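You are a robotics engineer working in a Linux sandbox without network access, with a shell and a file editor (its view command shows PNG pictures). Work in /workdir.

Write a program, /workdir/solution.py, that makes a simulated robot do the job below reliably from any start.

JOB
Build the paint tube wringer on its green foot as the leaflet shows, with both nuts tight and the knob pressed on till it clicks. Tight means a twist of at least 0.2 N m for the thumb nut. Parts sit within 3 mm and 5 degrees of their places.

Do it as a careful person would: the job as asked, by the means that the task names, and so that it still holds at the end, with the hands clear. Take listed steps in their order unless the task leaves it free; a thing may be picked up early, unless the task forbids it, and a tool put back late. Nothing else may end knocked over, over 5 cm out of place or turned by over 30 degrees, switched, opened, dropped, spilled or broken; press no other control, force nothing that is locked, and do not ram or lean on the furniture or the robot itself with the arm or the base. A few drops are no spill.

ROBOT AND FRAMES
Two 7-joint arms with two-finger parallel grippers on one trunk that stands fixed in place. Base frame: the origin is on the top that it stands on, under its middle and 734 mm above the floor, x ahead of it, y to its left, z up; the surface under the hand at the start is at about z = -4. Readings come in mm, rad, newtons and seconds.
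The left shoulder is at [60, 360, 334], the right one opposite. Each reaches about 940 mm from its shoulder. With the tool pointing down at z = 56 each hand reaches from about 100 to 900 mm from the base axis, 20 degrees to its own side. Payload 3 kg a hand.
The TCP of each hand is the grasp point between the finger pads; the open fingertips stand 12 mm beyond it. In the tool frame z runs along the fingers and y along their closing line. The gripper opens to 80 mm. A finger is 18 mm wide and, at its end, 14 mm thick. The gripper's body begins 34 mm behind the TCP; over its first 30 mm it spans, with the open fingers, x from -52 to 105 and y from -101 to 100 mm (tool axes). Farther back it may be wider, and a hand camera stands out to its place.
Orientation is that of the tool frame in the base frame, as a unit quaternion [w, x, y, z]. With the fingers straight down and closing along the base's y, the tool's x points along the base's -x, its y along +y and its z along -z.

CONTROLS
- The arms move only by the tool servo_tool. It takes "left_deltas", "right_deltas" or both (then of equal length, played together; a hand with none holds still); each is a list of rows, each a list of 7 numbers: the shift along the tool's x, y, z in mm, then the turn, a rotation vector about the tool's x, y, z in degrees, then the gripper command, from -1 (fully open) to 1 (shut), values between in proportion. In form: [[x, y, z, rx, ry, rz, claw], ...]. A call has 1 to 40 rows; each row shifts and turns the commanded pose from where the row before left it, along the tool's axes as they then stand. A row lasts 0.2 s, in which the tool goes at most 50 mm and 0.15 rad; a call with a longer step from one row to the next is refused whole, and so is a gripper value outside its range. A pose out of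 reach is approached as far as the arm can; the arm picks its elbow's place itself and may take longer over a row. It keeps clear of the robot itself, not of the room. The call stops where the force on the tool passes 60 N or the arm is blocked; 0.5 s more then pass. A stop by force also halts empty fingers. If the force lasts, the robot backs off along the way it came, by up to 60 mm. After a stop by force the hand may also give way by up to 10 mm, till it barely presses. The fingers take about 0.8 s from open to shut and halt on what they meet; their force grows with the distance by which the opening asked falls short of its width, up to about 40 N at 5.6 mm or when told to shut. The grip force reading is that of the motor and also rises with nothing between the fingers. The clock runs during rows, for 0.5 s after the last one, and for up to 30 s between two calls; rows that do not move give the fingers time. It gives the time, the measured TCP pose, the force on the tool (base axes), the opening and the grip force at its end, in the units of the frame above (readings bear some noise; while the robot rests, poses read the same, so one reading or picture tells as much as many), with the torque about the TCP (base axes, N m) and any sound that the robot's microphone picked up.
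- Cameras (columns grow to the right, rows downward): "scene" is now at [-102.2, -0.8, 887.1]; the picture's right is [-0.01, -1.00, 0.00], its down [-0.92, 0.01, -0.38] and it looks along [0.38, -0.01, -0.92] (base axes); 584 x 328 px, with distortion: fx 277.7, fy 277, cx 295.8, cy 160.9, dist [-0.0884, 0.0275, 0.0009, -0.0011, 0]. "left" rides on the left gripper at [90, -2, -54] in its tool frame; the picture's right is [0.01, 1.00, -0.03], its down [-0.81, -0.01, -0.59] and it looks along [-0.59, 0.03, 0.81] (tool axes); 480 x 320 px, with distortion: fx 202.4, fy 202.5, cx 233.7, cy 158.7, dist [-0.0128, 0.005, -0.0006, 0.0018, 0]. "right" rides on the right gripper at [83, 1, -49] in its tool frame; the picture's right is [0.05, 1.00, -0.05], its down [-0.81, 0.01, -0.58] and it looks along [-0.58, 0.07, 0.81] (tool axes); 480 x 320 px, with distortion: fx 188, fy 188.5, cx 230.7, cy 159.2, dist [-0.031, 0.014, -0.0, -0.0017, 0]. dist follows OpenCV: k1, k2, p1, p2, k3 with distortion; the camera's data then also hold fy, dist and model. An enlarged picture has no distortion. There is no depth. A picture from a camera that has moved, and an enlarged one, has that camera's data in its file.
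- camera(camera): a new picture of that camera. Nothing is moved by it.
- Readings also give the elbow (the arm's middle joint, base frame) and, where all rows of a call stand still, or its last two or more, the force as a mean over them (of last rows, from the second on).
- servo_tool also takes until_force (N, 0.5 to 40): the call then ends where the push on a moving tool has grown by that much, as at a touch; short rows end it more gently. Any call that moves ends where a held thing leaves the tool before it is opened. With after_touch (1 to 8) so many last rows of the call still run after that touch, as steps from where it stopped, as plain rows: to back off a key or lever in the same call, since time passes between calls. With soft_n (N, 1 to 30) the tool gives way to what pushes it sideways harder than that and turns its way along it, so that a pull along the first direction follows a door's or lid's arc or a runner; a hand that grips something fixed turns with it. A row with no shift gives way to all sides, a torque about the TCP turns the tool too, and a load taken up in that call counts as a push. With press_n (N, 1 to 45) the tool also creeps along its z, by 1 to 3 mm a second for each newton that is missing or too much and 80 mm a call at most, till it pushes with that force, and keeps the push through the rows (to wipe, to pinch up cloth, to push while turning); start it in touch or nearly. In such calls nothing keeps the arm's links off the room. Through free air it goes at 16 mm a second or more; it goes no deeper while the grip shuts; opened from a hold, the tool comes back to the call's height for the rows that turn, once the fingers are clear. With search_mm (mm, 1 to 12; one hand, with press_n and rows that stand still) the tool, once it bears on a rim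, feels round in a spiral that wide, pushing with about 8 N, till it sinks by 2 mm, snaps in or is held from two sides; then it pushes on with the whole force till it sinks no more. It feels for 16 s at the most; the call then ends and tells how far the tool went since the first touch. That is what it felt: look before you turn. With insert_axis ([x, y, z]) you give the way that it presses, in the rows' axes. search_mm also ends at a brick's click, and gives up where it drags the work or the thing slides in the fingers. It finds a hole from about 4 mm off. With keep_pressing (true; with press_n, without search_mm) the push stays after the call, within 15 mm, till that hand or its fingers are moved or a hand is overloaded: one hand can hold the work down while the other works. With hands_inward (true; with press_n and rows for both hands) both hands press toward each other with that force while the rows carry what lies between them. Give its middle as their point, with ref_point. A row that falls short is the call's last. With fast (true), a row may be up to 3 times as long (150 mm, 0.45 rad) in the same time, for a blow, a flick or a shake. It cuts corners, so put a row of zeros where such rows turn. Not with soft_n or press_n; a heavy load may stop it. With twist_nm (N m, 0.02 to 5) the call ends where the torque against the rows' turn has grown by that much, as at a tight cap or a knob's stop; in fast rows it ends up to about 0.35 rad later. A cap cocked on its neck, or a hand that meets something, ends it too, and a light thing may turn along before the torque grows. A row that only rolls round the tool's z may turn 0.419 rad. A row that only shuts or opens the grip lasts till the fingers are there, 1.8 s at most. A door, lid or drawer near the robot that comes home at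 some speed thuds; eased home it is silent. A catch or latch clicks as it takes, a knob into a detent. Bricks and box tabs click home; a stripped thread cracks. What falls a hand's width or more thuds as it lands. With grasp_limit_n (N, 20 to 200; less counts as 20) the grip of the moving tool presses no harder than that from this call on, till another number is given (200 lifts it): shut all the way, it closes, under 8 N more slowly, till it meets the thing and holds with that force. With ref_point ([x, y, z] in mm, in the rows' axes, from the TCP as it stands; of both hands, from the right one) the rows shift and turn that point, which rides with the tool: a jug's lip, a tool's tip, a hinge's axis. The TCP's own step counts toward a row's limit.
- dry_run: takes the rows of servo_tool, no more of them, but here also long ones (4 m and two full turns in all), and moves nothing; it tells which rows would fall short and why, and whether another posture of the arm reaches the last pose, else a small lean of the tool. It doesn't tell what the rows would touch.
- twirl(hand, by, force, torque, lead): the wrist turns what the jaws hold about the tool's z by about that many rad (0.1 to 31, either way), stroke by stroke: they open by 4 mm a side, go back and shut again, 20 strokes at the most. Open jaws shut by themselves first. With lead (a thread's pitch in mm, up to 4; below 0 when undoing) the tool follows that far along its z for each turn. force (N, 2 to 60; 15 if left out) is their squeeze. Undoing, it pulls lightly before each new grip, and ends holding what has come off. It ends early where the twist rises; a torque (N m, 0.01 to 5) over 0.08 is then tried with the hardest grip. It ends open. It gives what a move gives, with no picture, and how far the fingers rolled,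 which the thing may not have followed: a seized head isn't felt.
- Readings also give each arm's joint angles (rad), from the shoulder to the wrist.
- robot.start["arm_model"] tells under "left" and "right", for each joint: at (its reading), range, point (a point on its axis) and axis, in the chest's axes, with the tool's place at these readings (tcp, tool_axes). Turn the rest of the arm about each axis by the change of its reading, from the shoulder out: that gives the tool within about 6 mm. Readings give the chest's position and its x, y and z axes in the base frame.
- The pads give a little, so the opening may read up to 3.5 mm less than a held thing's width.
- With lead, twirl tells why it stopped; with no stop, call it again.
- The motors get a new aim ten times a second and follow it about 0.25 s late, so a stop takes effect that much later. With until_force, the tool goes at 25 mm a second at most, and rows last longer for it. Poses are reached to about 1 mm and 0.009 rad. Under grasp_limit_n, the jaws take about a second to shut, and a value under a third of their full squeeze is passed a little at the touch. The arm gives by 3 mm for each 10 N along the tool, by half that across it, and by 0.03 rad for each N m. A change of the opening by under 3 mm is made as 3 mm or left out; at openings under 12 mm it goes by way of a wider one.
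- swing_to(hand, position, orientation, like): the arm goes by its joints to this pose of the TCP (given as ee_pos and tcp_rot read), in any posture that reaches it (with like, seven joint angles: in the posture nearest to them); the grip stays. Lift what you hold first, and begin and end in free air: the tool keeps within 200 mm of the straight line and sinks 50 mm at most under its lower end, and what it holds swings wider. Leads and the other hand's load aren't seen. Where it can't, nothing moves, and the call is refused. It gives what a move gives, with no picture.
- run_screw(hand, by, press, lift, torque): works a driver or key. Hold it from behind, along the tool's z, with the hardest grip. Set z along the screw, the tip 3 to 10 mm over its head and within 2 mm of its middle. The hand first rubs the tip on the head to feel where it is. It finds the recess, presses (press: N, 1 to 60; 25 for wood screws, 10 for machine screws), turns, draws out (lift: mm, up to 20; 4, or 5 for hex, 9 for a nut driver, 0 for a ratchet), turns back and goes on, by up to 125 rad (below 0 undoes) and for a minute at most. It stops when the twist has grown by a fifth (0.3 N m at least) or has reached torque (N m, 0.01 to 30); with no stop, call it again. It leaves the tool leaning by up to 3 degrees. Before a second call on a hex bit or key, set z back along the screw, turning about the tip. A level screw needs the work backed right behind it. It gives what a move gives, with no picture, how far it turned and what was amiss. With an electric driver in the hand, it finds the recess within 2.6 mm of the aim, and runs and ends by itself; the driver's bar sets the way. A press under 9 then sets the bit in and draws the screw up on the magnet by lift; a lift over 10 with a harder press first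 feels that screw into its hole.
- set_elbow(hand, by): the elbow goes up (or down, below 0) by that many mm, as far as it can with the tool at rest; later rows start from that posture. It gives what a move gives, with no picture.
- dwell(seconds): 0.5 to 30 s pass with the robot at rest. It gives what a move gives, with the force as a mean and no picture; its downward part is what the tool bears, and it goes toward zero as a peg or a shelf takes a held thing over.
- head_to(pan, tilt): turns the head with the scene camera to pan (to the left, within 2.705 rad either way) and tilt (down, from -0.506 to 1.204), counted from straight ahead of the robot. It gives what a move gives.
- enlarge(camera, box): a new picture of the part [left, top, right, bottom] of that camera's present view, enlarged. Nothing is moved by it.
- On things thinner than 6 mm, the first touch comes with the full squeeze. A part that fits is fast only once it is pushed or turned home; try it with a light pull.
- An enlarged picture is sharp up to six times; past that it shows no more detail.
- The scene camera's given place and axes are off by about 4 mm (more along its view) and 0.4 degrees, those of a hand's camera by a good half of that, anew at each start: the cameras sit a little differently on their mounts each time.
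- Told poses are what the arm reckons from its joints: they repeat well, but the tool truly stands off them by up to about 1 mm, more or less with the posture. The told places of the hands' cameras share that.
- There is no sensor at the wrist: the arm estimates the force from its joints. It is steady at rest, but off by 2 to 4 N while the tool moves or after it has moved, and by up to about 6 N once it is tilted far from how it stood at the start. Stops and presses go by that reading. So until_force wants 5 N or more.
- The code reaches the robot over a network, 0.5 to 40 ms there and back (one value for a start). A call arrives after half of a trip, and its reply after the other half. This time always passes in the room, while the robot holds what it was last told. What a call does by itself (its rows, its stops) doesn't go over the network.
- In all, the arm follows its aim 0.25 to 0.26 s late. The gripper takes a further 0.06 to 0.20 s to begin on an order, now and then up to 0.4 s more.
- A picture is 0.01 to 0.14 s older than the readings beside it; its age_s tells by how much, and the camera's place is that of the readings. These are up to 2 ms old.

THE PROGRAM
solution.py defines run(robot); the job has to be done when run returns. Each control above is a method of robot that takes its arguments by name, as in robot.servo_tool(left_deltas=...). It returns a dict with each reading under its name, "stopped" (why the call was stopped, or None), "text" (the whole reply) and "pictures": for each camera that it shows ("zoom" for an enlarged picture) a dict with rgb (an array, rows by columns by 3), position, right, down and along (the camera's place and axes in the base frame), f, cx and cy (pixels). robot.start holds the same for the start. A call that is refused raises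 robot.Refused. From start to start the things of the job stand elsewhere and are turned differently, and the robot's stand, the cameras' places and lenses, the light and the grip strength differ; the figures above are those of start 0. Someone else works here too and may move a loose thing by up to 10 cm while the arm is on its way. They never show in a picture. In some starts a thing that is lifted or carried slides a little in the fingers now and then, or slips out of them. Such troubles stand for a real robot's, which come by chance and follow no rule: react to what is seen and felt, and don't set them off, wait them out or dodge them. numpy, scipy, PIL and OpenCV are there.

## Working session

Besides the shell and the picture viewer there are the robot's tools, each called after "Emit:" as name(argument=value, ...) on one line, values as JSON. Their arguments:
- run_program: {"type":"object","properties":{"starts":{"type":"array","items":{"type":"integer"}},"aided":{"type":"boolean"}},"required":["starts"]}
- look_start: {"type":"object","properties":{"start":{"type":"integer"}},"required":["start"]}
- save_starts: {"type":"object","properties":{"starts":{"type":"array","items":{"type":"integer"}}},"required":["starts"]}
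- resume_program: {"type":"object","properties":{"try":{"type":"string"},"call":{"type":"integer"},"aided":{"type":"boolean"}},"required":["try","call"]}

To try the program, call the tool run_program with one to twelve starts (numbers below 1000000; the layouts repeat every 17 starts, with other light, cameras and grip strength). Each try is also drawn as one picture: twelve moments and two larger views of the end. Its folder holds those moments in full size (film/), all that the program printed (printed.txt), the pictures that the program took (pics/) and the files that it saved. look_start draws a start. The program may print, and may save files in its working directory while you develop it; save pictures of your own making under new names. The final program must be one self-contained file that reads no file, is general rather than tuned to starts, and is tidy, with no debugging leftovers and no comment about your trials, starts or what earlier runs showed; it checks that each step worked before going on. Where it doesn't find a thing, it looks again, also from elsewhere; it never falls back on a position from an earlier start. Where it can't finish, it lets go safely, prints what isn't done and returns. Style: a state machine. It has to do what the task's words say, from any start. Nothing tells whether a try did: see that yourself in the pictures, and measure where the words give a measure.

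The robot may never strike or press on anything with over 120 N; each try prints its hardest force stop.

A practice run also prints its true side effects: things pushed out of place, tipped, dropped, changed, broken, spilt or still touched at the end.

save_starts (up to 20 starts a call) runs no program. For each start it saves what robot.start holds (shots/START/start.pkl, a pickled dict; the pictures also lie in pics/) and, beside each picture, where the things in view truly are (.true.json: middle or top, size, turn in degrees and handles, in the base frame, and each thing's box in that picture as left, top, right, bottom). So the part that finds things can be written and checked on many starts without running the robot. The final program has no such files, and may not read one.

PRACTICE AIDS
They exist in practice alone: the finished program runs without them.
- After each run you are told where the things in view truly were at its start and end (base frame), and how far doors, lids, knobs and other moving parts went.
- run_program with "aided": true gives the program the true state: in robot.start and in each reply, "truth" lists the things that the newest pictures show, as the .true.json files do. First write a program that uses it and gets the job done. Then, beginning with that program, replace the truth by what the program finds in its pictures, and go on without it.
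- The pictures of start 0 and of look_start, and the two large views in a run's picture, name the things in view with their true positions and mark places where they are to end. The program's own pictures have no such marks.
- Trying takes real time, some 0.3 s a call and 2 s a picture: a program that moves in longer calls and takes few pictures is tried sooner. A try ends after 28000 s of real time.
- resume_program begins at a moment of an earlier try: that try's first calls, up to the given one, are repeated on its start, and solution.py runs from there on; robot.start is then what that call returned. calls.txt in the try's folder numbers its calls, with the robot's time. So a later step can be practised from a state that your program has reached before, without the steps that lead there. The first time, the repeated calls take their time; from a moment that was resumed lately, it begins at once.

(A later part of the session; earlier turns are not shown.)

Emit:
run_program(starts=[17,1,19,3,4,5,6,7,8,9,10,11], aided=true)

```text
start 17: the program ran to its end; ended at 35 s after 52 calls; force stops 0; side effects: none; picture: runs/011_start17/film.png
truly, at the start (base frame, mm): brass saddle middle [399.0, -136.0, 11.0], turned -42.0 degrees; brass saddle middle [80.0, 152.0, 11.0], turned 47.0 degrees; spacer block middle [303.0, 283.0, 11.0], turned 25.0 degrees; spacer block middle [251.0, -183.0, 11.0], turned -107.0 degrees; top block middle [287.0, 101.0, 6.0], turned 166.0 degrees; top block middle [422.0, -2.0, 6.0], turned 58.0 degrees; drive roller middle [386.0, 268.0, 17.0], turned 153.0 degrees; top roller middle [449.0, 251.0, 17.0], turned -27.0 degrees; bridge plate middle [432.0, -255.0, 18.0], turned -89.0 degrees; thumb nut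 middle [127.0, -212.0, 3.0], turned -162.0 degrees; thumb nut middle [270.0, -281.0, 3.0], turned -48.0 degrees; winding knob middle [401.0, -366.0, 24.0], turned 29.0 degrees; leaflet middle [616.0, 30.0, 129.0], turned -91.0 degrees; roller board middle [419.0, 266.0, 2.0], turned -117.0 degrees; bridge board middle [402.0, -292.0, 5.0], turned -89.0 degrees
truly, at the end (base frame, mm): brass saddle middle [399.0, -136.0, 11.0], turned -42.0 degrees; brass saddle middle [80.0, 152.0, 11.0], turned 47.0 degrees; spacer block middle [303.0, 283.0, 11.0], turned 25.0 degrees; spacer block middle [251.0, -183.0, 11.0], turned -107.0 degrees; top block middle [287.0, 101.0, 6.0], turned 166.0 degrees; top block middle [422.0, -2.0, 6.0], turned 58.0 degrees; drive roller middle [386.0, 268.0, 17.0], turned 153.0 degrees; top roller middle [449.0, 251.0, 17.0], turned -27.0 degrees; bridge plate middle [432.0, -255.0, 18.0], turned -89.0 degrees; thumb nut middle [127.0, -212.0, 3.0], turned -162.0 degrees; thumb nut middle [270.0, -281.0, 3.0], turned -48.0 degrees; winding knob middle [401.0, -366.0, 24.0], turned 29.0 degrees; steel cup middle [315.0, 528.0, 11.0], turned -86.0 degrees; steel cup middle [351.0, 643.0, 11.0], turned -60.0 degrees
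foot [348.   7.   8.] leaflet [616.0, 30.0, 129.0]

start 1: the program ran to its end; ended at 35 s after 52 calls; force stops 0; side effects: none; picture: runs/011_start1/film.png
truly, at the start (base frame, mm): brass saddle middle [236.0, 290.0, 14.0], turned 144.0 degrees; brass saddle middle [405.0, -61.0, 14.0], turned 96.0 degrees; spacer block middle [389.0, 49.0, 14.0], turned 150.0 degrees; spacer block middle [221.0, -177.0, 14.0], turned -134.0 degrees; top block middle [219.0, 72.0, 9.0], turned -74.0 degrees; top block middle [138.0, -149.0, 9.0], turned -63.0 degrees; drive roller middle [360.0, 169.0, 20.0], turned -155.0 degrees; top roller middle [407.0, 205.0, 20.0], turned 25.0 degrees; bridge plate middle [474.0, -306.0, 22.0], turned -137.0 degrees; thumb nut middle [215.0, -293.0, 6.0], turned 154.0 degrees; winding knob middle [428.0, -416.0, 28.0], turned -166.0 degrees; leaflet middle [595.0, -51.0, 125.0], turned -84.0 degrees; bridge board middle [422.0, -352.0, 8.0], turned -85.0 degrees; roller board middle [381.0, 193.0, 3.0], turned -65.0 degrees
truly, at the end (base frame, mm): brass saddle middle [236.0, 290.0, 14.0], turned 144.0 degrees; brass saddle middle [405.0, -61.0, 14.0], turned 96.0 degrees; spacer block middle [389.0, 49.0, 14.0], turned 150.0 degrees; spacer block middle [221.0, -177.0, 14.0], turned -134.0 degrees; top block middle [219.0, 72.0, 9.0], turned -74.0 degrees; top block middle [138.0, -149.0, 9.0], turned -63.0 degrees; drive roller middle [360.0, 169.0, 20.0], turned -155.0 degrees; top roller middle [407.0, 205.0, 20.0], turned 25.0 degrees; bridge plate middle [474.0, -306.0, 22.0], turned -137.0 degrees; thumb nut middle [215.0, -293.0, 6.0], turned 154.0 degrees; winding knob middle [428.0, -416.0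, 28.0], turned -166.0 degrees; clamp bar middle [354.0, 673.0, 12.0], turned -53.0 degrees; ledge middle [237.0, 661.0, 14.0], turned -84.0 degrees
foot [319. -76.   8.] leaflet [595.0, -51.0, 125.0]

start 19: the program ran to its end; ended at 26 s after 43 calls; force stops 0; side effects: none; picture: runs/011_start19/film.png
truly, at the start (base frame, mm): brass saddle middle [269.0, -284.0, 4.0], turned 151.0 degrees; brass saddle middle [180.0, -293.0, 4.0], turned -136.0 degrees; spacer block middle [389.0, -296.0, 4.0], turned 30.0 degrees; spacer block middle [380.0, -529.0, 4.0], turned 86.0 degrees; top block middle [196.0, -456.0, -1.0], turned 131.0 degrees; top block middle [38.0, -749.0, -1.0], turned -100.0 degrees; drive roller middle [318.0, -148.0, 11.0], turned 25.0 degrees; top roller middle [365.0, -113.0, 11.0], turned 25.0 degrees; bridge plate middle [320.0, -706.0, 11.0], turned -71.0 degrees; thumb nut middle [304.0, -353.0, -3.0], turned 107.0 degrees; thumb nut middle [448.0, -695.0, -3.0], turned 22.0 degrees; winding knob middle [321.0, -815.0, 17.0], turned 123.0 degrees; leaflet middle [592.0, -469.0, 118.0], turned -93.0 degrees; head rail middle [420.0, 43.0, -4.0], turned -29.0 degrees; roller board middle [340.0, -126.0, -4.0], turned -65.0 degrees
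truly, at the end (base frame, mm): brass saddle middle [269.0, -284.0, 4.0], turned 151.0 degrees; brass saddle middle [180.0, -293.0, 4.0], turned -136.0 degrees; spacer block middle [389.0, -296.0, 4.0], turned 30.0 degrees; spacer block middle [380.0, -529.0, 4.0], turned 86.0 degrees; top block middle [196.0, -456.0, -1.0], turned 131.0 degrees; drive roller middle [318.0, -148.0, 11.0], turned 25.0 degrees; top roller middle [365.0, -113.0, 11.0], turned 25.0 degrees; bridge plate middle [320.0, -706.0, 11.0], turned -71.0 degrees; thumb nut middle [304.0, -353.0, -3.0], turned 107.0 degrees; thumb nut middle [448.0, -695.0, -3.0], turned 22.0 degrees; winding knob middle [321.0, -815.0, 17.0], turned 123.0 degrees; easel base middle [379.0, 524.0, 7.0], turned -93.0 degrees
foot [ 311. -456.    8.] leaflet [592.0, -469.0, 118.0]

start 3: the program ran to its end; ended at 30 s after 45 calls; force stops 0; side effects: none; picture: runs/011_start3/film.png
truly, at the start (base frame, mm): brass saddle middle [276.0, -212.0, 10.0], turned 147.0 degrees; brass saddle middle [147.0, -75.0, 10.0], turned -119.0 degrees; spacer block middle [429.0, -281.0, 10.0], turned -110.0 degrees; spacer block middle [233.0, -603.0, 10.0], turned 74.0 degrees; top block middle [520.0, -482.0, 4.0], turned 13.0 degrees; top block middle [184.0, -32.0, 4.0], turned 106.0 degrees; drive roller middle [397.0, -143.0, 17.0], turned 37.0 degrees; top roller middle [455.0, -146.0, 17.0], turned 165.0 degrees; bridge plate middle [432.0, -499.0, 15.0], turned 98.0 degrees; thumb nut middle [533.0, -705.0, 1.0], turned 159.0 degrees; thumb nut middle [338.0, -460.0, 9.0], turned 98.0 degrees; winding knob middle [342.0, -594.0, 23.0], turned 160.0 degrees; leaflet middle [628.0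, -259.0, 118.0], turned -85.0 degrees; roller board middle [428.0, -139.0, 0.0], turned -105.0 degrees; bridge board middle [370.0, -522.0, 2.0], turned -110.0 degrees
truly, at the end (base frame, mm): brass saddle middle [276.0, -212.0, 10.0], turned 147.0 degrees; brass saddle middle [147.0, -75.0, 10.0], turned -119.0 degrees; spacer block middle [429.0, -281.0, 10.0], turned -110.0 degrees; spacer block middle [233.0, -603.0, 10.0], turned 74.0 degrees; top block middle [520.0, -482.0, 4.0], turned 13.0 degrees; top block middle [184.0, -32.0, 4.0], turned 106.0 degrees; drive roller middle [397.0, -143.0, 17.0], turned 37.0 degrees; top roller middle [455.0, -146.0, 17.0], turned 165.0 degrees; bridge plate middle [432.0, -499.0, 15.0], turned 98.0 degrees; thumb nut middle [533.0, -705.0, 1.0], turned 159.0 degrees; thumb nut middle [338.0, -460.0, 9.0], turned 98.0 degrees; winding knob middle [342.0, -594.0, 23.0], turned 160.0 degrees; easel base middle [292.0, 656.0, 11.0], turned -86.0 degrees; bridge board middle [370.0, -522.0, 2.0], turned -110.0 degrees
foot [ 350. -323.    8.] leaflet [628.0, -259.0, 118.0]

start 4: the program ran to its end; ended at 36 s after 53 calls; force stops 0; side effects: none; picture: runs/011_start4/film.png
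truly, at the start (base frame, mm): brass saddle middle [257.0, 127.0, 8.0], turned -128.0 degrees; brass saddle middle [194.0, -19.0, 8.0], turned 144.0 degrees; spacer block middle [493.0, 444.0, 8.0], turned -73.0 degrees; spacer block middle [470.0, 124.0, 8.0], turned 144.0 degrees; top block middle [526.0, 342.0, 3.0], turned 139.0 degrees; top block middle [363.0, 6.0, 3.0], turned 78.0 degrees; drive roller middle [380.0, 272.0, 15.0], turned -10.0 degrees; top roller middle [447.0, 272.0, 15.0], turned 170.0 degrees; bridge plate middle [413.0, -130.0, 14.0], turned -87.0 degrees; thumb nut middle [108.0, -210.0, 0.0], turned 144.0 degrees; thumb nut middle [302.0, -318.0, 0.0], turned 13.0 degrees; winding knob middle [405.0, -234.0, 21.0], turned -179.0 degrees; leaflet middle [637.0, 73.0, 120.0], turned -97.0 degrees; head rail middle [485.0, 599.0, -2.0], turned -34.0 degrees; roller board middle [415.0, 278.0, -2.0], turned -100.0 degrees; steel cup middle [400.0, 709.0, 7.0], turned -84.0 degrees
truly, at the end (base frame, mm): brass saddle middle [257.0, 127.0, 8.0], turned -128.0 degrees; brass saddle middle [194.0, -19.0, 8.0], turned 144.0 degrees; spacer block middle [493.0, 444.0, 8.0], turned -73.0 degrees; spacer block middle [470.0, 124.0, 8.0], turned 144.0 degrees; top block middle [526.0, 342.0, 3.0], turned 139.0 degrees; top block middle [363.0, 6.0, 3.0], turned 78.0 degrees; drive roller middle [380.0, 272.0, 15.0], turned -10.0 degrees; top roller middle [447.0, 272.0, 15.0], turned 170.0 degrees; bridge plate middle [413.0, -130.0, 14.0], turned -87.0 degrees; thumb nut middle [108.0, -210.0, 0.0], turned 144.0 degrees; thumb nut middle [302.0, -318.0, 0.0], turned 13.0 degrees; winding knob middle [405.0, -234.0, 21.0], turned -179.0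 degrees; steel cup middle [321.0, 664.0, 7.0], turned -111.0 degrees
foot [353.  94.   8.] leaflet [637.0, 73.0, 120.0]

start 5: the program ran to its end; ended at 34 s after 52 calls; force stops 0; side effects: none; picture: runs/011_start5/film.png
truly, at the start (base frame, mm): brass saddle middle [104.0, 215.0, 14.0], turned 115.0 degrees; brass saddle middle [193.0, 181.0, 14.0], turned -10.0 degrees; spacer block middle [167.0, -87.0, 14.0], turned 11.0 degrees; spacer block middle [300.0, 188.0, 14.0], turned -35.0 degrees; top block middle [413.0, -31.0, 9.0], turned -49.0 degrees; top block middle [498.0, -273.0, 9.0], turned -118.0 degrees; drive roller middle [301.0, 305.0, 21.0], turned -1.0 degrees; top roller middle [364.0, 332.0, 21.0], turned 3.0 degrees; bridge plate middle [347.0, -212.0, 21.0], turned 76.0 degrees; thumb nut middle [212.0, 50.0, 6.0], turned -1.0 degrees; thumb nut middle [99.0, -227.0, 6.0], turned 113.0 degrees; winding knob middle [324.0, -315.0, 27.0], turned 141.0 degrees; leaflet middle [574.0, 83.0, 136.0], turned -87.0 degrees; head rail middle [449.0, 599.0, 5.0], turned -28.0 degrees; steel cup middle [269.0, 584.0, 13.0], turned -129.0 degrees; roller board middle [331.0, 331.0, 5.0], turned -87.0 degrees
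truly, at the end (base frame, mm): brass saddle middle [104.0, 215.0, 14.0], turned 115.0 degrees; brass saddle middle [193.0, 181.0, 14.0], turned -10.0 degrees; spacer block middle [167.0, -87.0, 14.0], turned 11.0 degrees; spacer block middle [300.0, 188.0, 14.0], turned -35.0 degrees; top block middle [413.0, -31.0, 9.0], turned -49.0 degrees; top block middle [498.0, -273.0, 9.0], turned -118.0 degrees; drive roller middle [301.0, 305.0, 21.0], turned -1.0 degrees; top roller middle [364.0, 332.0, 21.0], turned 3.0 degrees; bridge plate middle [347.0, -212.0, 21.0], turned 76.0 degrees; thumb nut middle [212.0, 50.0, 6.0], turned -1.0 degrees; thumb nut middle [99.0, -227.0, 6.0], turned 113.0 degrees; winding knob middle [324.0, -315.0, 27.0], turned 141.0 degrees; steel cup middle [269.0, 584.0, 13.0], turned -129.0 degrees
foot [331.  47.   8.] leaflet [574.0, 83.0, 136.0]

start 6: the program ran to its end; ended at 36 s after 50 calls; force stops 0; side effects: none; picture: runs/011_start6/film.png
truly, at the start (base frame, mm): brass saddle middle [156.0, 205.0, 6.0], turned -63.0 degrees; brass saddle middle [254.0, 38.0, 6.0], turned -141.0 degrees; spacer block middle [226.0, -77.0, 6.0], turned -94.0 degrees; spacer block middle [471.0, -164.0, 6.0], turned -122.0 degrees; top block middle [262.0, 343.0, 1.0], turned -76.0 degrees; drive roller middle [368.0, 191.0, 12.0], turned -175.0 degrees; top roller middle [428.0, 207.0, 12.0], turned -175.0 degrees; bridge plate middle [388.0, -250.0, 12.0], turned -105.0 degrees; thumb nut middle [365.0, -457.0, -2.0], turned -16.0 degrees; thumb nut middle [139.0, -82.0, -2.0], turned -87.0 degrees; winding knob middle [335.0, -345.0, 19.0], turned -15.0 degrees; bridge board middle [354.0, -277.0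, 0.0], turned -105.0 degrees; leaflet middle [614.0, -41.0, 127.0], turned -85.0 degrees; roller board middle [397.0, 204.0, -3.0], turned -85.0 degrees
truly, at the end (base frame, mm): brass saddle middle [156.0, 205.0, 6.0], turned -63.0 degrees; brass saddle middle [254.0, 38.0, 6.0], turned -141.0 degrees; spacer block middle [226.0, -77.0, 6.0], turned -94.0 degrees; spacer block middle [471.0, -164.0, 6.0], turned -122.0 degrees; top block middle [262.0, 343.0, 1.0], turned -76.0 degrees; top block middle [230.0, -441.0, 1.0], turned -159.0 degrees; drive roller middle [368.0, 191.0, 12.0], turned -175.0 degrees; top roller middle [428.0, 207.0, 12.0], turned -175.0 degrees; bridge plate middle [388.0, -250.0, 12.0], turned -105.0 degrees; thumb nut middle [365.0, -457.0, -2.0], turned -16.0 degrees; thumb nut middle [139.0, -82.0, -2.0], turned -87.0 degrees; winding knob middle [335.0, -345.0, 19.0], turned -15.0 degrees
foot [333. -64.   8.] leaflet [614.0, -41.0, 127.0]

start 7: the program ran to its end; ended at 40 s after 52 calls; force stops 0; side effects: none; picture: runs/011_start7/film.png
truly, at the start (base frame, mm): brass saddle middle [405.0, -308.0, 10.0], turned -122.0 degrees; brass saddle middle [260.0, -405.0, 10.0], turned -78.0 degrees; spacer block middle [194.0, 43.0, 10.0], turned 35.0 degrees; spacer block middle [534.0, -469.0, 10.0], turned 168.0 degrees; top block middle [258.0, -102.0, 4.0], turned -123.0 degrees; drive roller middle [358.0, 33.0, 16.0], turned -172.0 degrees; top roller middle [414.0, 52.0, 16.0], turned -172.0 degrees; bridge plate middle [455.0, -451.0, 16.0], turned -80.0 degrees; thumb nut middle [198.0, -91.0, 1.0], turned 90.0 degrees; thumb nut middle [333.0, -341.0, 1.0], turned 112.0 degrees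; winding knob middle [446.0, -567.0, 24.0], turned 10.0 degrees; leaflet middle [614.0, -153.0, 119.0], turned -87.0 degrees; roller board middle [385.0, 48.0, -1.0], turned -82.0 degrees; bridge board middle [434.0, -493.0, 3.0], turned -80.0 degrees
truly, at the end (base frame, mm): brass saddle middle [405.0, -308.0, 10.0], turned -122.0 degrees; brass saddle middle [260.0, -405.0, 10.0], turned -78.0 degrees; spacer block middle [194.0, 43.0, 10.0], turned 35.0 degrees; spacer block middle [534.0, -469.0, 10.0], turned 168.0 degrees; top block middle [258.0, -102.0, 4.0], turned -123.0 degrees; drive roller middle [358.0, 33.0, 16.0], turned -172.0 degrees; top roller middle [414.0, 52.0, 16.0], turned -172.0 degrees; bridge plate middle [455.0, -451.0, 16.0], turned -80.0 degrees; thumb nut middle [198.0, -91.0, 1.0], turned 90.0 degrees; thumb nut middle [333.0, -341.0, 1.0], turned 112.0 degrees; winding knob middle [446.0, -567.0, 24.0], turned 10.0 degrees; clamp bar middle [352.0, 553.0, 9.0], turned -84.0 degrees; ledge middle [257.0, 543.0, 10.0], turned -84.0 degrees
foot [ 346. -199.    8.] leaflet [614.0, -153.0, 119.0]

start 8: the program ran to its end; ended at 36 s after 52 calls; force stops 0; side effects: none; picture: runs/011_start8/film.png
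truly, at the start (base frame, mm): brass saddle middle [146.0, 22.0, 12.0], turned 86.0 degrees; brass saddle middle [110.0, 130.0, 12.0], turned 143.0 degrees; spacer block middle [468.0, 67.0, 12.0], turned -144.0 degrees; spacer block middle [231.0, -141.0, 12.0], turned -138.0 degrees; top block middle [425.0, -70.0, 7.0], turned -57.0 degrees; top block middle [161.0, -214.0, 7.0], turned 116.0 degrees; drive roller middle [296.0, 177.0, 18.0], turned 149.0 degrees; top roller middle [353.0, 157.0, 18.0], turned -31.0 degrees; bridge plate middle [340.0, -304.0, 19.0], turned 118.0 degrees; thumb nut middle [328.0, -122.0, 5.0], turned -97.0 degrees; thumb nut middle [519.0, -353.0, 5.0], turned 43.0 degrees; winding knob middle [333.0, -400.0, 25.0], turned -157.0 degrees; leaflet middle [613.0, -17.0, 129.0], turned -94.0 degrees
truly, at the end (base frame, mm): brass saddle middle [146.0, 22.0, 12.0], turned 86.0 degrees; brass saddle middle [110.0, 130.0, 12.0], turned 143.0 degrees; spacer block middle [468.0, 67.0, 12.0], turned -144.0 degrees; spacer block middle [231.0, -141.0, 12.0], turned -138.0 degrees; top block middle [425.0, -70.0, 7.0], turned -57.0 degrees; top block middle [161.0, -214.0, 7.0], turned 116.0 degrees; drive roller middle [296.0, 177.0, 18.0], turned 149.0 degrees; top roller middle [353.0, 157.0, 18.0], turned -31.0 degrees; bridge plate middle [340.0, -304.0, 19.0], turned 118.0 degrees; thumb nut middle [328.0, -122.0, 5.0], turned -97.0 degrees; thumb nut middle [519.0, -353.0, 5.0], turned 43.0 degrees; winding knob middle [333.0, -400.0, 25.0], turned -157.0 degrees; steel cup middle [341.0, 536.0, 13.0], turned -147.0 degrees; steel cup middle [350.0, 611.0, 13.0], turned -150.0 degrees
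foot [337.   3.   8.] leaflet [613.0, -17.0, 129.0]

start 9: the program ran to its end; ended at 32 s after 52 calls; force stops 0; side effects: none; picture: runs/011_start9/film.png
truly, at the start (base frame, mm): brass saddle middle [223.0, 143.0, 8.0], turned 134.0 degrees; brass saddle middle [446.0, 106.0, 8.0], turned 174.0 degrees; spacer block middle [408.0, 178.0, 8.0], turned 101.0 degrees; spacer block middle [297.0, 285.0, 8.0], turned -180.0 degrees; top block middle [164.0, 64.0, 3.0], turned 3.0 degrees; top block middle [333.0, -213.0, 10.0], turned -66.0 degrees; drive roller middle [425.0, 314.0, 14.0], turned 5.0 degrees; top roller middle [489.0, 332.0, 14.0], turned 5.0 degrees; bridge plate middle [430.0, -152.0, 14.0], turned -145.0 degrees; thumb nut middle [281.0, -356.0, 0.0], turned -85.0 degrees; thumb nut middle [168.0, -127.0, 0.0], turned 107.0 degrees; winding knob middle [362.0, -244.0, 21.0], turned 71.0 degrees; leaflet middle [635.0, 49.0, 122.0], turned -94.0 degrees; roller board middle [457.0, 329.0, -2.0], turned -85.0 degrees; head rail middle [526.0, 620.0, -2.0], turned 26.0 degrees; bridge board middle [374.0, -190.0, 1.0], turned -97.0 degrees
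truly, at the end (base frame, mm): brass saddle middle [223.0, 143.0, 8.0], turned 134.0 degrees; brass saddle middle [446.0, 106.0, 8.0], turned 174.0 degrees; spacer block middle [408.0, 178.0, 8.0], turned 101.0 degrees; spacer block middle [297.0, 285.0, 8.0], turned -180.0 degrees; top block middle [164.0, 64.0, 3.0], turned 3.0 degrees; top block middle [333.0, -213.0, 10.0], turned -66.0 degrees; drive roller middle [425.0, 314.0, 14.0], turned 5.0 degrees; top roller middle [489.0, 332.0, 14.0], turned 5.0 degrees; bridge plate middle [430.0, -152.0, 14.0], turned -145.0 degrees; thumb nut middle [281.0, -356.0, 0.0], turned -85.0 degrees; thumb nut middle [168.0, -127.0, 0.0], turned 107.0 degrees; winding knob middle [362.0, -244.0, 21.0], turned 71.0 degrees; steel cup middle [285.0, 632.0, 8.0], turned -67.0 degrees
foot [363.  80.   8.] leaflet [635.0, 49.0, 122.0]

start 10: the program ran to its end; ended at 39 s after 50 calls; force stops 0; side effects: none; picture: runs/011_start10/film.png
truly, at the start (base frame, mm): brass saddle middle [441.0, 42.0, 10.0], turned 47.0 degrees; brass saddle middle [216.0, 57.0, 10.0], turned -147.0 degrees; spacer block middle [182.0, 11.0, 10.0], turned 121.0 degrees; spacer block middle [152.0, -112.0, 10.0], turned 60.0 degrees; top block middle [290.0, 302.0, 5.0], turned 38.0 degrees; top block middle [231.0, -55.0, 5.0], turned 108.0 degrees; drive roller middle [387.0, 178.0, 17.0], turned -173.0 degrees; top roller middle [443.0, 196.0, 17.0], turned 7.0 degrees; bridge plate middle [320.0, -301.0, 17.0], turned -52.0 degrees; thumb nut middle [264.0, -148.0, 2.0], turned 68.0 degrees; thumb nut middle [447.0, -24.0, 2.0], turned -26.0 degrees; winding knob middle [362.0, -402.0, 23.0], turned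 61.0 degrees; leaflet middle [610.0, -22.0, 119.0], turned -89.0 degrees; roller board middle [414.0, 192.0, 1.0], turned -83.0 degrees; bridge board middle [319.0, -345.0, 4.0], turned -52.0 degrees
truly, at the end (base frame, mm): brass saddle middle [441.0, 42.0, 10.0], turned 47.0 degrees; brass saddle middle [216.0, 57.0, 10.0], turned -147.0 degrees; spacer block middle [182.0, 11.0, 10.0], turned 121.0 degrees; spacer block middle [152.0, -112.0, 10.0], turned 60.0 degrees; top block middle [290.0, 302.0, 5.0], turned 38.0 degrees; top block middle [231.0, -55.0, 5.0], turned 108.0 degrees; drive roller middle [387.0, 178.0, 17.0], turned -173.0 degrees; top roller middle [443.0, 196.0, 17.0], turned 7.0 degrees; bridge plate middle [320.0, -301.0, 17.0], turned -52.0 degrees; thumb nut middle [264.0, -148.0, 2.0], turned 68.0 degrees; thumb nut middle [447.0, -24.0, 2.0], turned -26.0 degrees; winding knob middle [362.0, -402.0, 23.0], turned 61.0 degrees
foot [326. -55.   8.] leaflet [610.0, -22.0, 119.0]

start 11: the program ran to its end; ended at 36 s after 53 calls; force stops 0; side effects: none; picture: runs/011_start11/film.png
truly, at the start (base frame, mm): brass saddle middle [179.0, -41.0, 9.0], turned 152.0 degrees; brass saddle middle [395.0, -99.0, 9.0], turned 96.0 degrees; spacer block middle [200.0, 240.0, 9.0], turned 0.0 degrees; spacer block middle [170.0, -216.0, 9.0], turned -30.0 degrees; top block middle [326.0, 319.0, 4.0], turned 103.0 degrees; drive roller middle [307.0, 140.0, 15.0], turned -165.0 degrees; top roller middle [364.0, 167.0, 15.0], turned -165.0 degrees; bridge plate middle [442.0, -290.0, 14.0], turned -112.0 degrees; thumb nut middle [455.0, 23.0, 1.0], turned -132.0 degrees; thumb nut middle [460.0, -45.0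, 1.0], turned -144.0 degrees; winding knob middle [369.0, -384.0, 23.0], turned -22.0 degrees; leaflet middle [622.0, 14.0, 135.0], turned -86.0 degrees; roller board middle [333.0, 159.0, -2.0], turned -75.0 degrees; bridge board middle [400.0, -313.0, 1.0], turned -112.0 degrees
truly, at the end (base frame, mm): brass saddle middle [179.0, -41.0, 9.0], turned 152.0 degrees; brass saddle middle [395.0, -99.0, 9.0], turned 96.0 degrees; spacer block middle [200.0, 240.0, 9.0], turned 0.0 degrees; spacer block middle [170.0, -216.0, 9.0], turned -30.0 degrees; top block middle [326.0, 319.0, 4.0], turned 103.0 degrees; top block middle [182.0, -392.0, 4.0], turned 38.0 degrees; drive roller middle [307.0, 140.0, 15.0], turned -165.0 degrees; top roller middle [364.0, 167.0, 15.0], turned -165.0 degrees; bridge plate middle [442.0, -290.0, 14.0], turned -112.0 degrees; thumb nut middle [455.0, 23.0, 1.0], turned -132.0 degrees; thumb nut middle [460.0, -45.0, 1.0], turned -144.0 degrees; winding knob middle [369.0, -384.0, 23.0], turned -22.0 degrees; head rail middle [375.0, 542.0, -1.0], turned 5.0 degrees
foot [356. -23.   8.] leaflet [622.0, 14.0, 135.0]
```

Emit:
run_program(starts=[13,14,15,16], aided=true)

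```text
start 13: the program ran to its end; ended at 30 s after 48 calls; force stops 0; side effects: none; picture: runs/012_start13/film.png
truly, at the start (base frame, mm): brass saddle middle [160.0, 145.0, 8.0], turned 17.0 degrees; brass saddle middle [427.0, 22.0, 8.0], turned -58.0 degrees; spacer block middle [233.0, 282.0, 8.0], turned 38.0 degrees; spacer block middle [136.0, -202.0, 8.0], turned -113.0 degrees; top block middle [281.0, 229.0, 2.0], turned -88.0 degrees; top block middle [206.0, 108.0, 2.0], turned 16.0 degrees; drive roller middle [351.0, 392.0, 15.0], turned 158.0 degrees; top roller middle [415.0, 380.0, 15.0], turned 158.0 degrees; bridge plate middle [388.0, -160.0, 13.0], turned -118.0 degrees; thumb nut middle [164.0, 27.0, -1.0], turned 99.0 degrees; thumb nut middle [548.0, -244.0, -1.0], turned 100.0 degrees; winding knob middle [317.0, -238.0, 21.0], turned 152.0 degrees; leaflet middle [601.0, 141.0, 130.0], turned -88.0 degrees; roller board middle [385.0, 392.0, -3.0], turned -112.0 degrees; head rail middle [364.0, 691.0, -2.0], turned 2.0 degrees; bridge board middle [347.0, -176.0, 0.0], turned -118.0 degrees
truly, at the end (base frame, mm): brass saddle middle [160.0, 145.0, 8.0], turned 17.0 degrees; brass saddle middle [427.0, 22.0, 8.0], turned -58.0 degrees; spacer block middle [233.0, 282.0, 8.0], turned 38.0 degrees; spacer block middle [136.0, -202.0, 8.0], turned -113.0 degrees; top block middle [281.0, 229.0, 2.0], turned -88.0 degrees; top block middle [206.0, 108.0, 2.0], turned 16.0 degrees; drive roller middle [351.0, 392.0, 15.0], turned 158.0 degrees; top roller middle [415.0, 380.0, 15.0], turned 158.0 degrees; bridge plate middle [388.0, -160.0, 13.0], turned -118.0 degrees; thumb nut middle [164.0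, 27.0, -1.0], turned 99.0 degrees; thumb nut middle [548.0, -244.0, -1.0], turned 100.0 degrees; winding knob middle [317.0, -238.0, 21.0], turned 152.0 degrees
foot [326. 129.   8.] leaflet [601.0, 141.0, 130.0]

start 14: the program ran to its end; ended at 30 s after 44 calls; force stops 0; side effects: none; picture: runs/012_start14/film.png
truly, at the start (base frame, mm): brass saddle middle [129.0, 167.0, 9.0], turned -120.0 degrees; brass saddle middle [216.0, 4.0, 9.0], turned -92.0 degrees; spacer block middle [198.0, 429.0, 9.0], turned 141.0 degrees; spacer block middle [280.0, -263.0, 9.0], turned -132.0 degrees; top block middle [383.0, 220.0, 4.0], turned 37.0 degrees; top block middle [270.0, 45.0, 4.0], turned -87.0 degrees; drive roller middle [328.0, -106.0, 15.0], turned 166.0 degrees; top roller middle [387.0, -107.0, 15.0], turned -14.0 degrees; bridge plate middle [330.0, 468.0, 16.0], turned 78.0 degrees; thumb nut middle [125.0, -152.0, 1.0], turned 44.0 degrees; thumb nut middle [132.0, -90.0, 1.0], turned 157.0 degrees; winding knob middle [306.0, 366.0, 23.0], turned -178.0 degrees; leaflet middle [525.0, 208.0, 126.0], turned -90.0 degrees; roller board middle [359.0, -100.0, -1.0], turned -104.0 degrees
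truly, at the end (base frame, mm): brass saddle middle [129.0, 167.0, 9.0], turned -120.0 degrees; brass saddle middle [216.0, 4.0, 9.0], turned -92.0 degrees; spacer block middle [198.0, 429.0, 9.0], turned 141.0 degrees; spacer block middle [280.0, -263.0, 9.0], turned -132.0 degrees; top block middle [383.0, 220.0, 4.0], turned 37.0 degrees; top block middle [270.0, 45.0, 4.0], turned -87.0 degrees; drive roller middle [328.0, -106.0, 15.0], turned 166.0 degrees; top roller middle [387.0, -107.0, 15.0], turned -14.0 degrees; bridge plate middle [330.0, 468.0, 16.0], turned 78.0 degrees; thumb nut middle [125.0, -152.0, 1.0], turned 44.0 degrees; thumb nut middle [132.0, -90.0, 1.0], turned 157.0 degrees; winding knob middle [306.0, 366.0, 23.0], turned -178.0 degrees
foot [275. 163.   8.] leaflet [525.0, 208.0, 126.0]

start 15: the program ran to its end; ended at 34 s after 50 calls; force stops 0; side effects: none; picture: runs/012_start15/film.png
truly, at the start (base frame, mm): brass saddle middle [372.0, -318.0, 12.0], turned 88.0 degrees; brass saddle middle [134.0, 179.0, 12.0], turned -26.0 degrees; spacer block middle [406.0, 198.0, 12.0], turned -127.0 degrees; spacer block middle [238.0, -260.0, 12.0], turned -159.0 degrees; top block middle [421.0, 109.0, 7.0], turned 61.0 degrees; top block middle [285.0, 272.0, 7.0], turned 108.0 degrees; drive roller middle [349.0, 326.0, 19.0], turned 3.0 degrees; top roller middle [413.0, 342.0, 19.0], turned 3.0 degrees; bridge plate middle [480.0, -97.0, 20.0], turned -109.0 degrees; thumb nut middle [375.0, -17.0, 4.0], turned -42.0 degrees; thumb nut middle [463.0, 50.0, 4.0], turned -64.0 degrees; winding knob middle [482.0, -221.0, 26.0], turned -162.0 degrees; leaflet middle [605.0, 130.0, 125.0], turned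 -83.0 degrees; bridge board middle [459.0, -154.0, 6.0], turned -72.0 degrees; roller board middle [381.0, 340.0, 2.0], turned -87.0 degrees
truly, at the end (base frame, mm): brass saddle middle [372.0, -318.0, 12.0], turned 88.0 degrees; brass saddle middle [134.0, 179.0, 12.0], turned -26.0 degrees; spacer block middle [406.0, 198.0, 12.0], turned -127.0 degrees; spacer block middle [238.0, -260.0, 12.0], turned -159.0 degrees; top block middle [421.0, 109.0, 7.0], turned 61.0 degrees; top block middle [285.0, 272.0, 7.0], turned 108.0 degrees; drive roller middle [349.0, 326.0, 19.0], turned 3.0 degrees; top roller middle [413.0, 342.0, 19.0], turned 3.0 degrees; bridge plate middle [480.0, -97.0, 20.0], turned -109.0 degrees; thumb nut middle [375.0, -17.0, 4.0], turned -42.0 degrees; thumb nut middle [463.0, 50.0, 4.0], turned -64.0 degrees; winding knob middle [482.0, -221.0, 26.0], turned -162.0 degrees; steel cup middle [247.0, 584.0, 13.0], turned -96.0 degrees
foot [343.  86.   8.] leaflet [605.0, 130.0, 125.0]

start 16: the program ran to its end; ended at 30 s after 50 calls; force stops 0; side effects: none; picture: runs/012_start16/film.png
truly, at the start (base frame, mm): brass saddle middle [164.0, -117.0, 15.0], turned -120.0 degrees; brass saddle middle [211.0, 73.0, 15.0], turned -32.0 degrees; spacer block middle [324.0, 316.0, 15.0], turned 64.0 degrees; spacer block middle [246.0, -4.0, 15.0], turned 76.0 degrees; top block middle [322.0, 263.0, 10.0], turned -88.0 degrees; top block middle [170.0, 15.0, 10.0], turned 174.0 degrees; drive roller middle [420.0, 241.0, 21.0], turned -7.0 degrees; top roller middle [486.0, 245.0, 21.0], turned -7.0 degrees; bridge plate middle [381.0, -269.0, 22.0], turned -111.0 degrees; thumb nut middle [390.0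, -108.0, 7.0], turned 30.0 degrees; thumb nut middle [481.0, 112.0, 7.0], turned 28.0 degrees; winding knob middle [393.0, -375.0, 29.0], turned 28.0 degrees; roller board middle [454.0, 248.0, 5.0], turned -97.0 degrees; leaflet middle [622.0, -25.0, 125.0], turned -96.0 degrees
truly, at the end (base frame, mm): brass saddle middle [164.0, -117.0, 15.0], turned -120.0 degrees; brass saddle middle [211.0, 73.0, 15.0], turned -32.0 degrees; spacer block middle [324.0, 316.0, 15.0], turned 64.0 degrees; spacer block middle [246.0, -4.0, 15.0], turned 76.0 degrees; top block middle [322.0, 263.0, 10.0], turned -88.0 degrees; top block middle [170.0, 15.0, 10.0], turned 174.0 degrees; drive roller middle [420.0, 241.0, 21.0], turned -7.0 degrees; top roller middle [486.0, 245.0, 21.0], turned -7.0 degrees; bridge plate middle [381.0, -269.0, 22.0], turned -111.0 degrees; thumb nut middle [390.0, -108.0, 7.0], turned 30.0 degrees; thumb nut middle [481.0, 112.0, 7.0], turned 28.0 degrees; winding knob middle [393.0, -375.0, 29.0], turned 28.0 degrees; steel cup middle [357.0, 605.0, 15.0], turned -103.0 degrees; steel cup middle [343.0, 488.0, 15.0], turned -91.0 degrees
foot [345.  10.   8.] leaflet [622.0, -25.0, 125.0]
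refused it found no way there; nothing moved
```

```bash
cd /workdir; ls; ls src runs; cat build.py
```

```text
__pycache__
build.py
dimfit.py
lib0.py
mont.py
pics
runs
shots
sol.py
solution.py
src
start0
t1.py
runs:
002_start1
003_start0
005_start0
006_start0
007_start0
008_start2
009_start2
010_start12
011_start1
011_start10
011_start11
011_start17
011_start19
011_start3
011_start4
011_start5
011_start6
011_start7
011_start8
011_start9
012_start13
012_start14
012_start15
012_start16

src:
a_geom.py
c_vision.py
e_arm.py
import glob,sys
def source(dev=True,upto='zzzz'):
    fs=[f for f in sorted(glob.glob('/workdir/src/*.py')) if (dev or 'zz_' not in f) and f.split('/')[-1]<upto]
    return ''.join(open(f).read() for f in fs)
if __name__=='__main__':
    s=source('final' not in sys.argv)
    for a in sys.argv[1:]:
        if a.endswith('.py'): s+='\n'+open(a).read()
    open('/workdir/solution.py','w').write(s.rstrip('\n')+'\n'); compile(s,'solution.py','exec')
    open('/workdir/sol.py','w').write(source(False))
```

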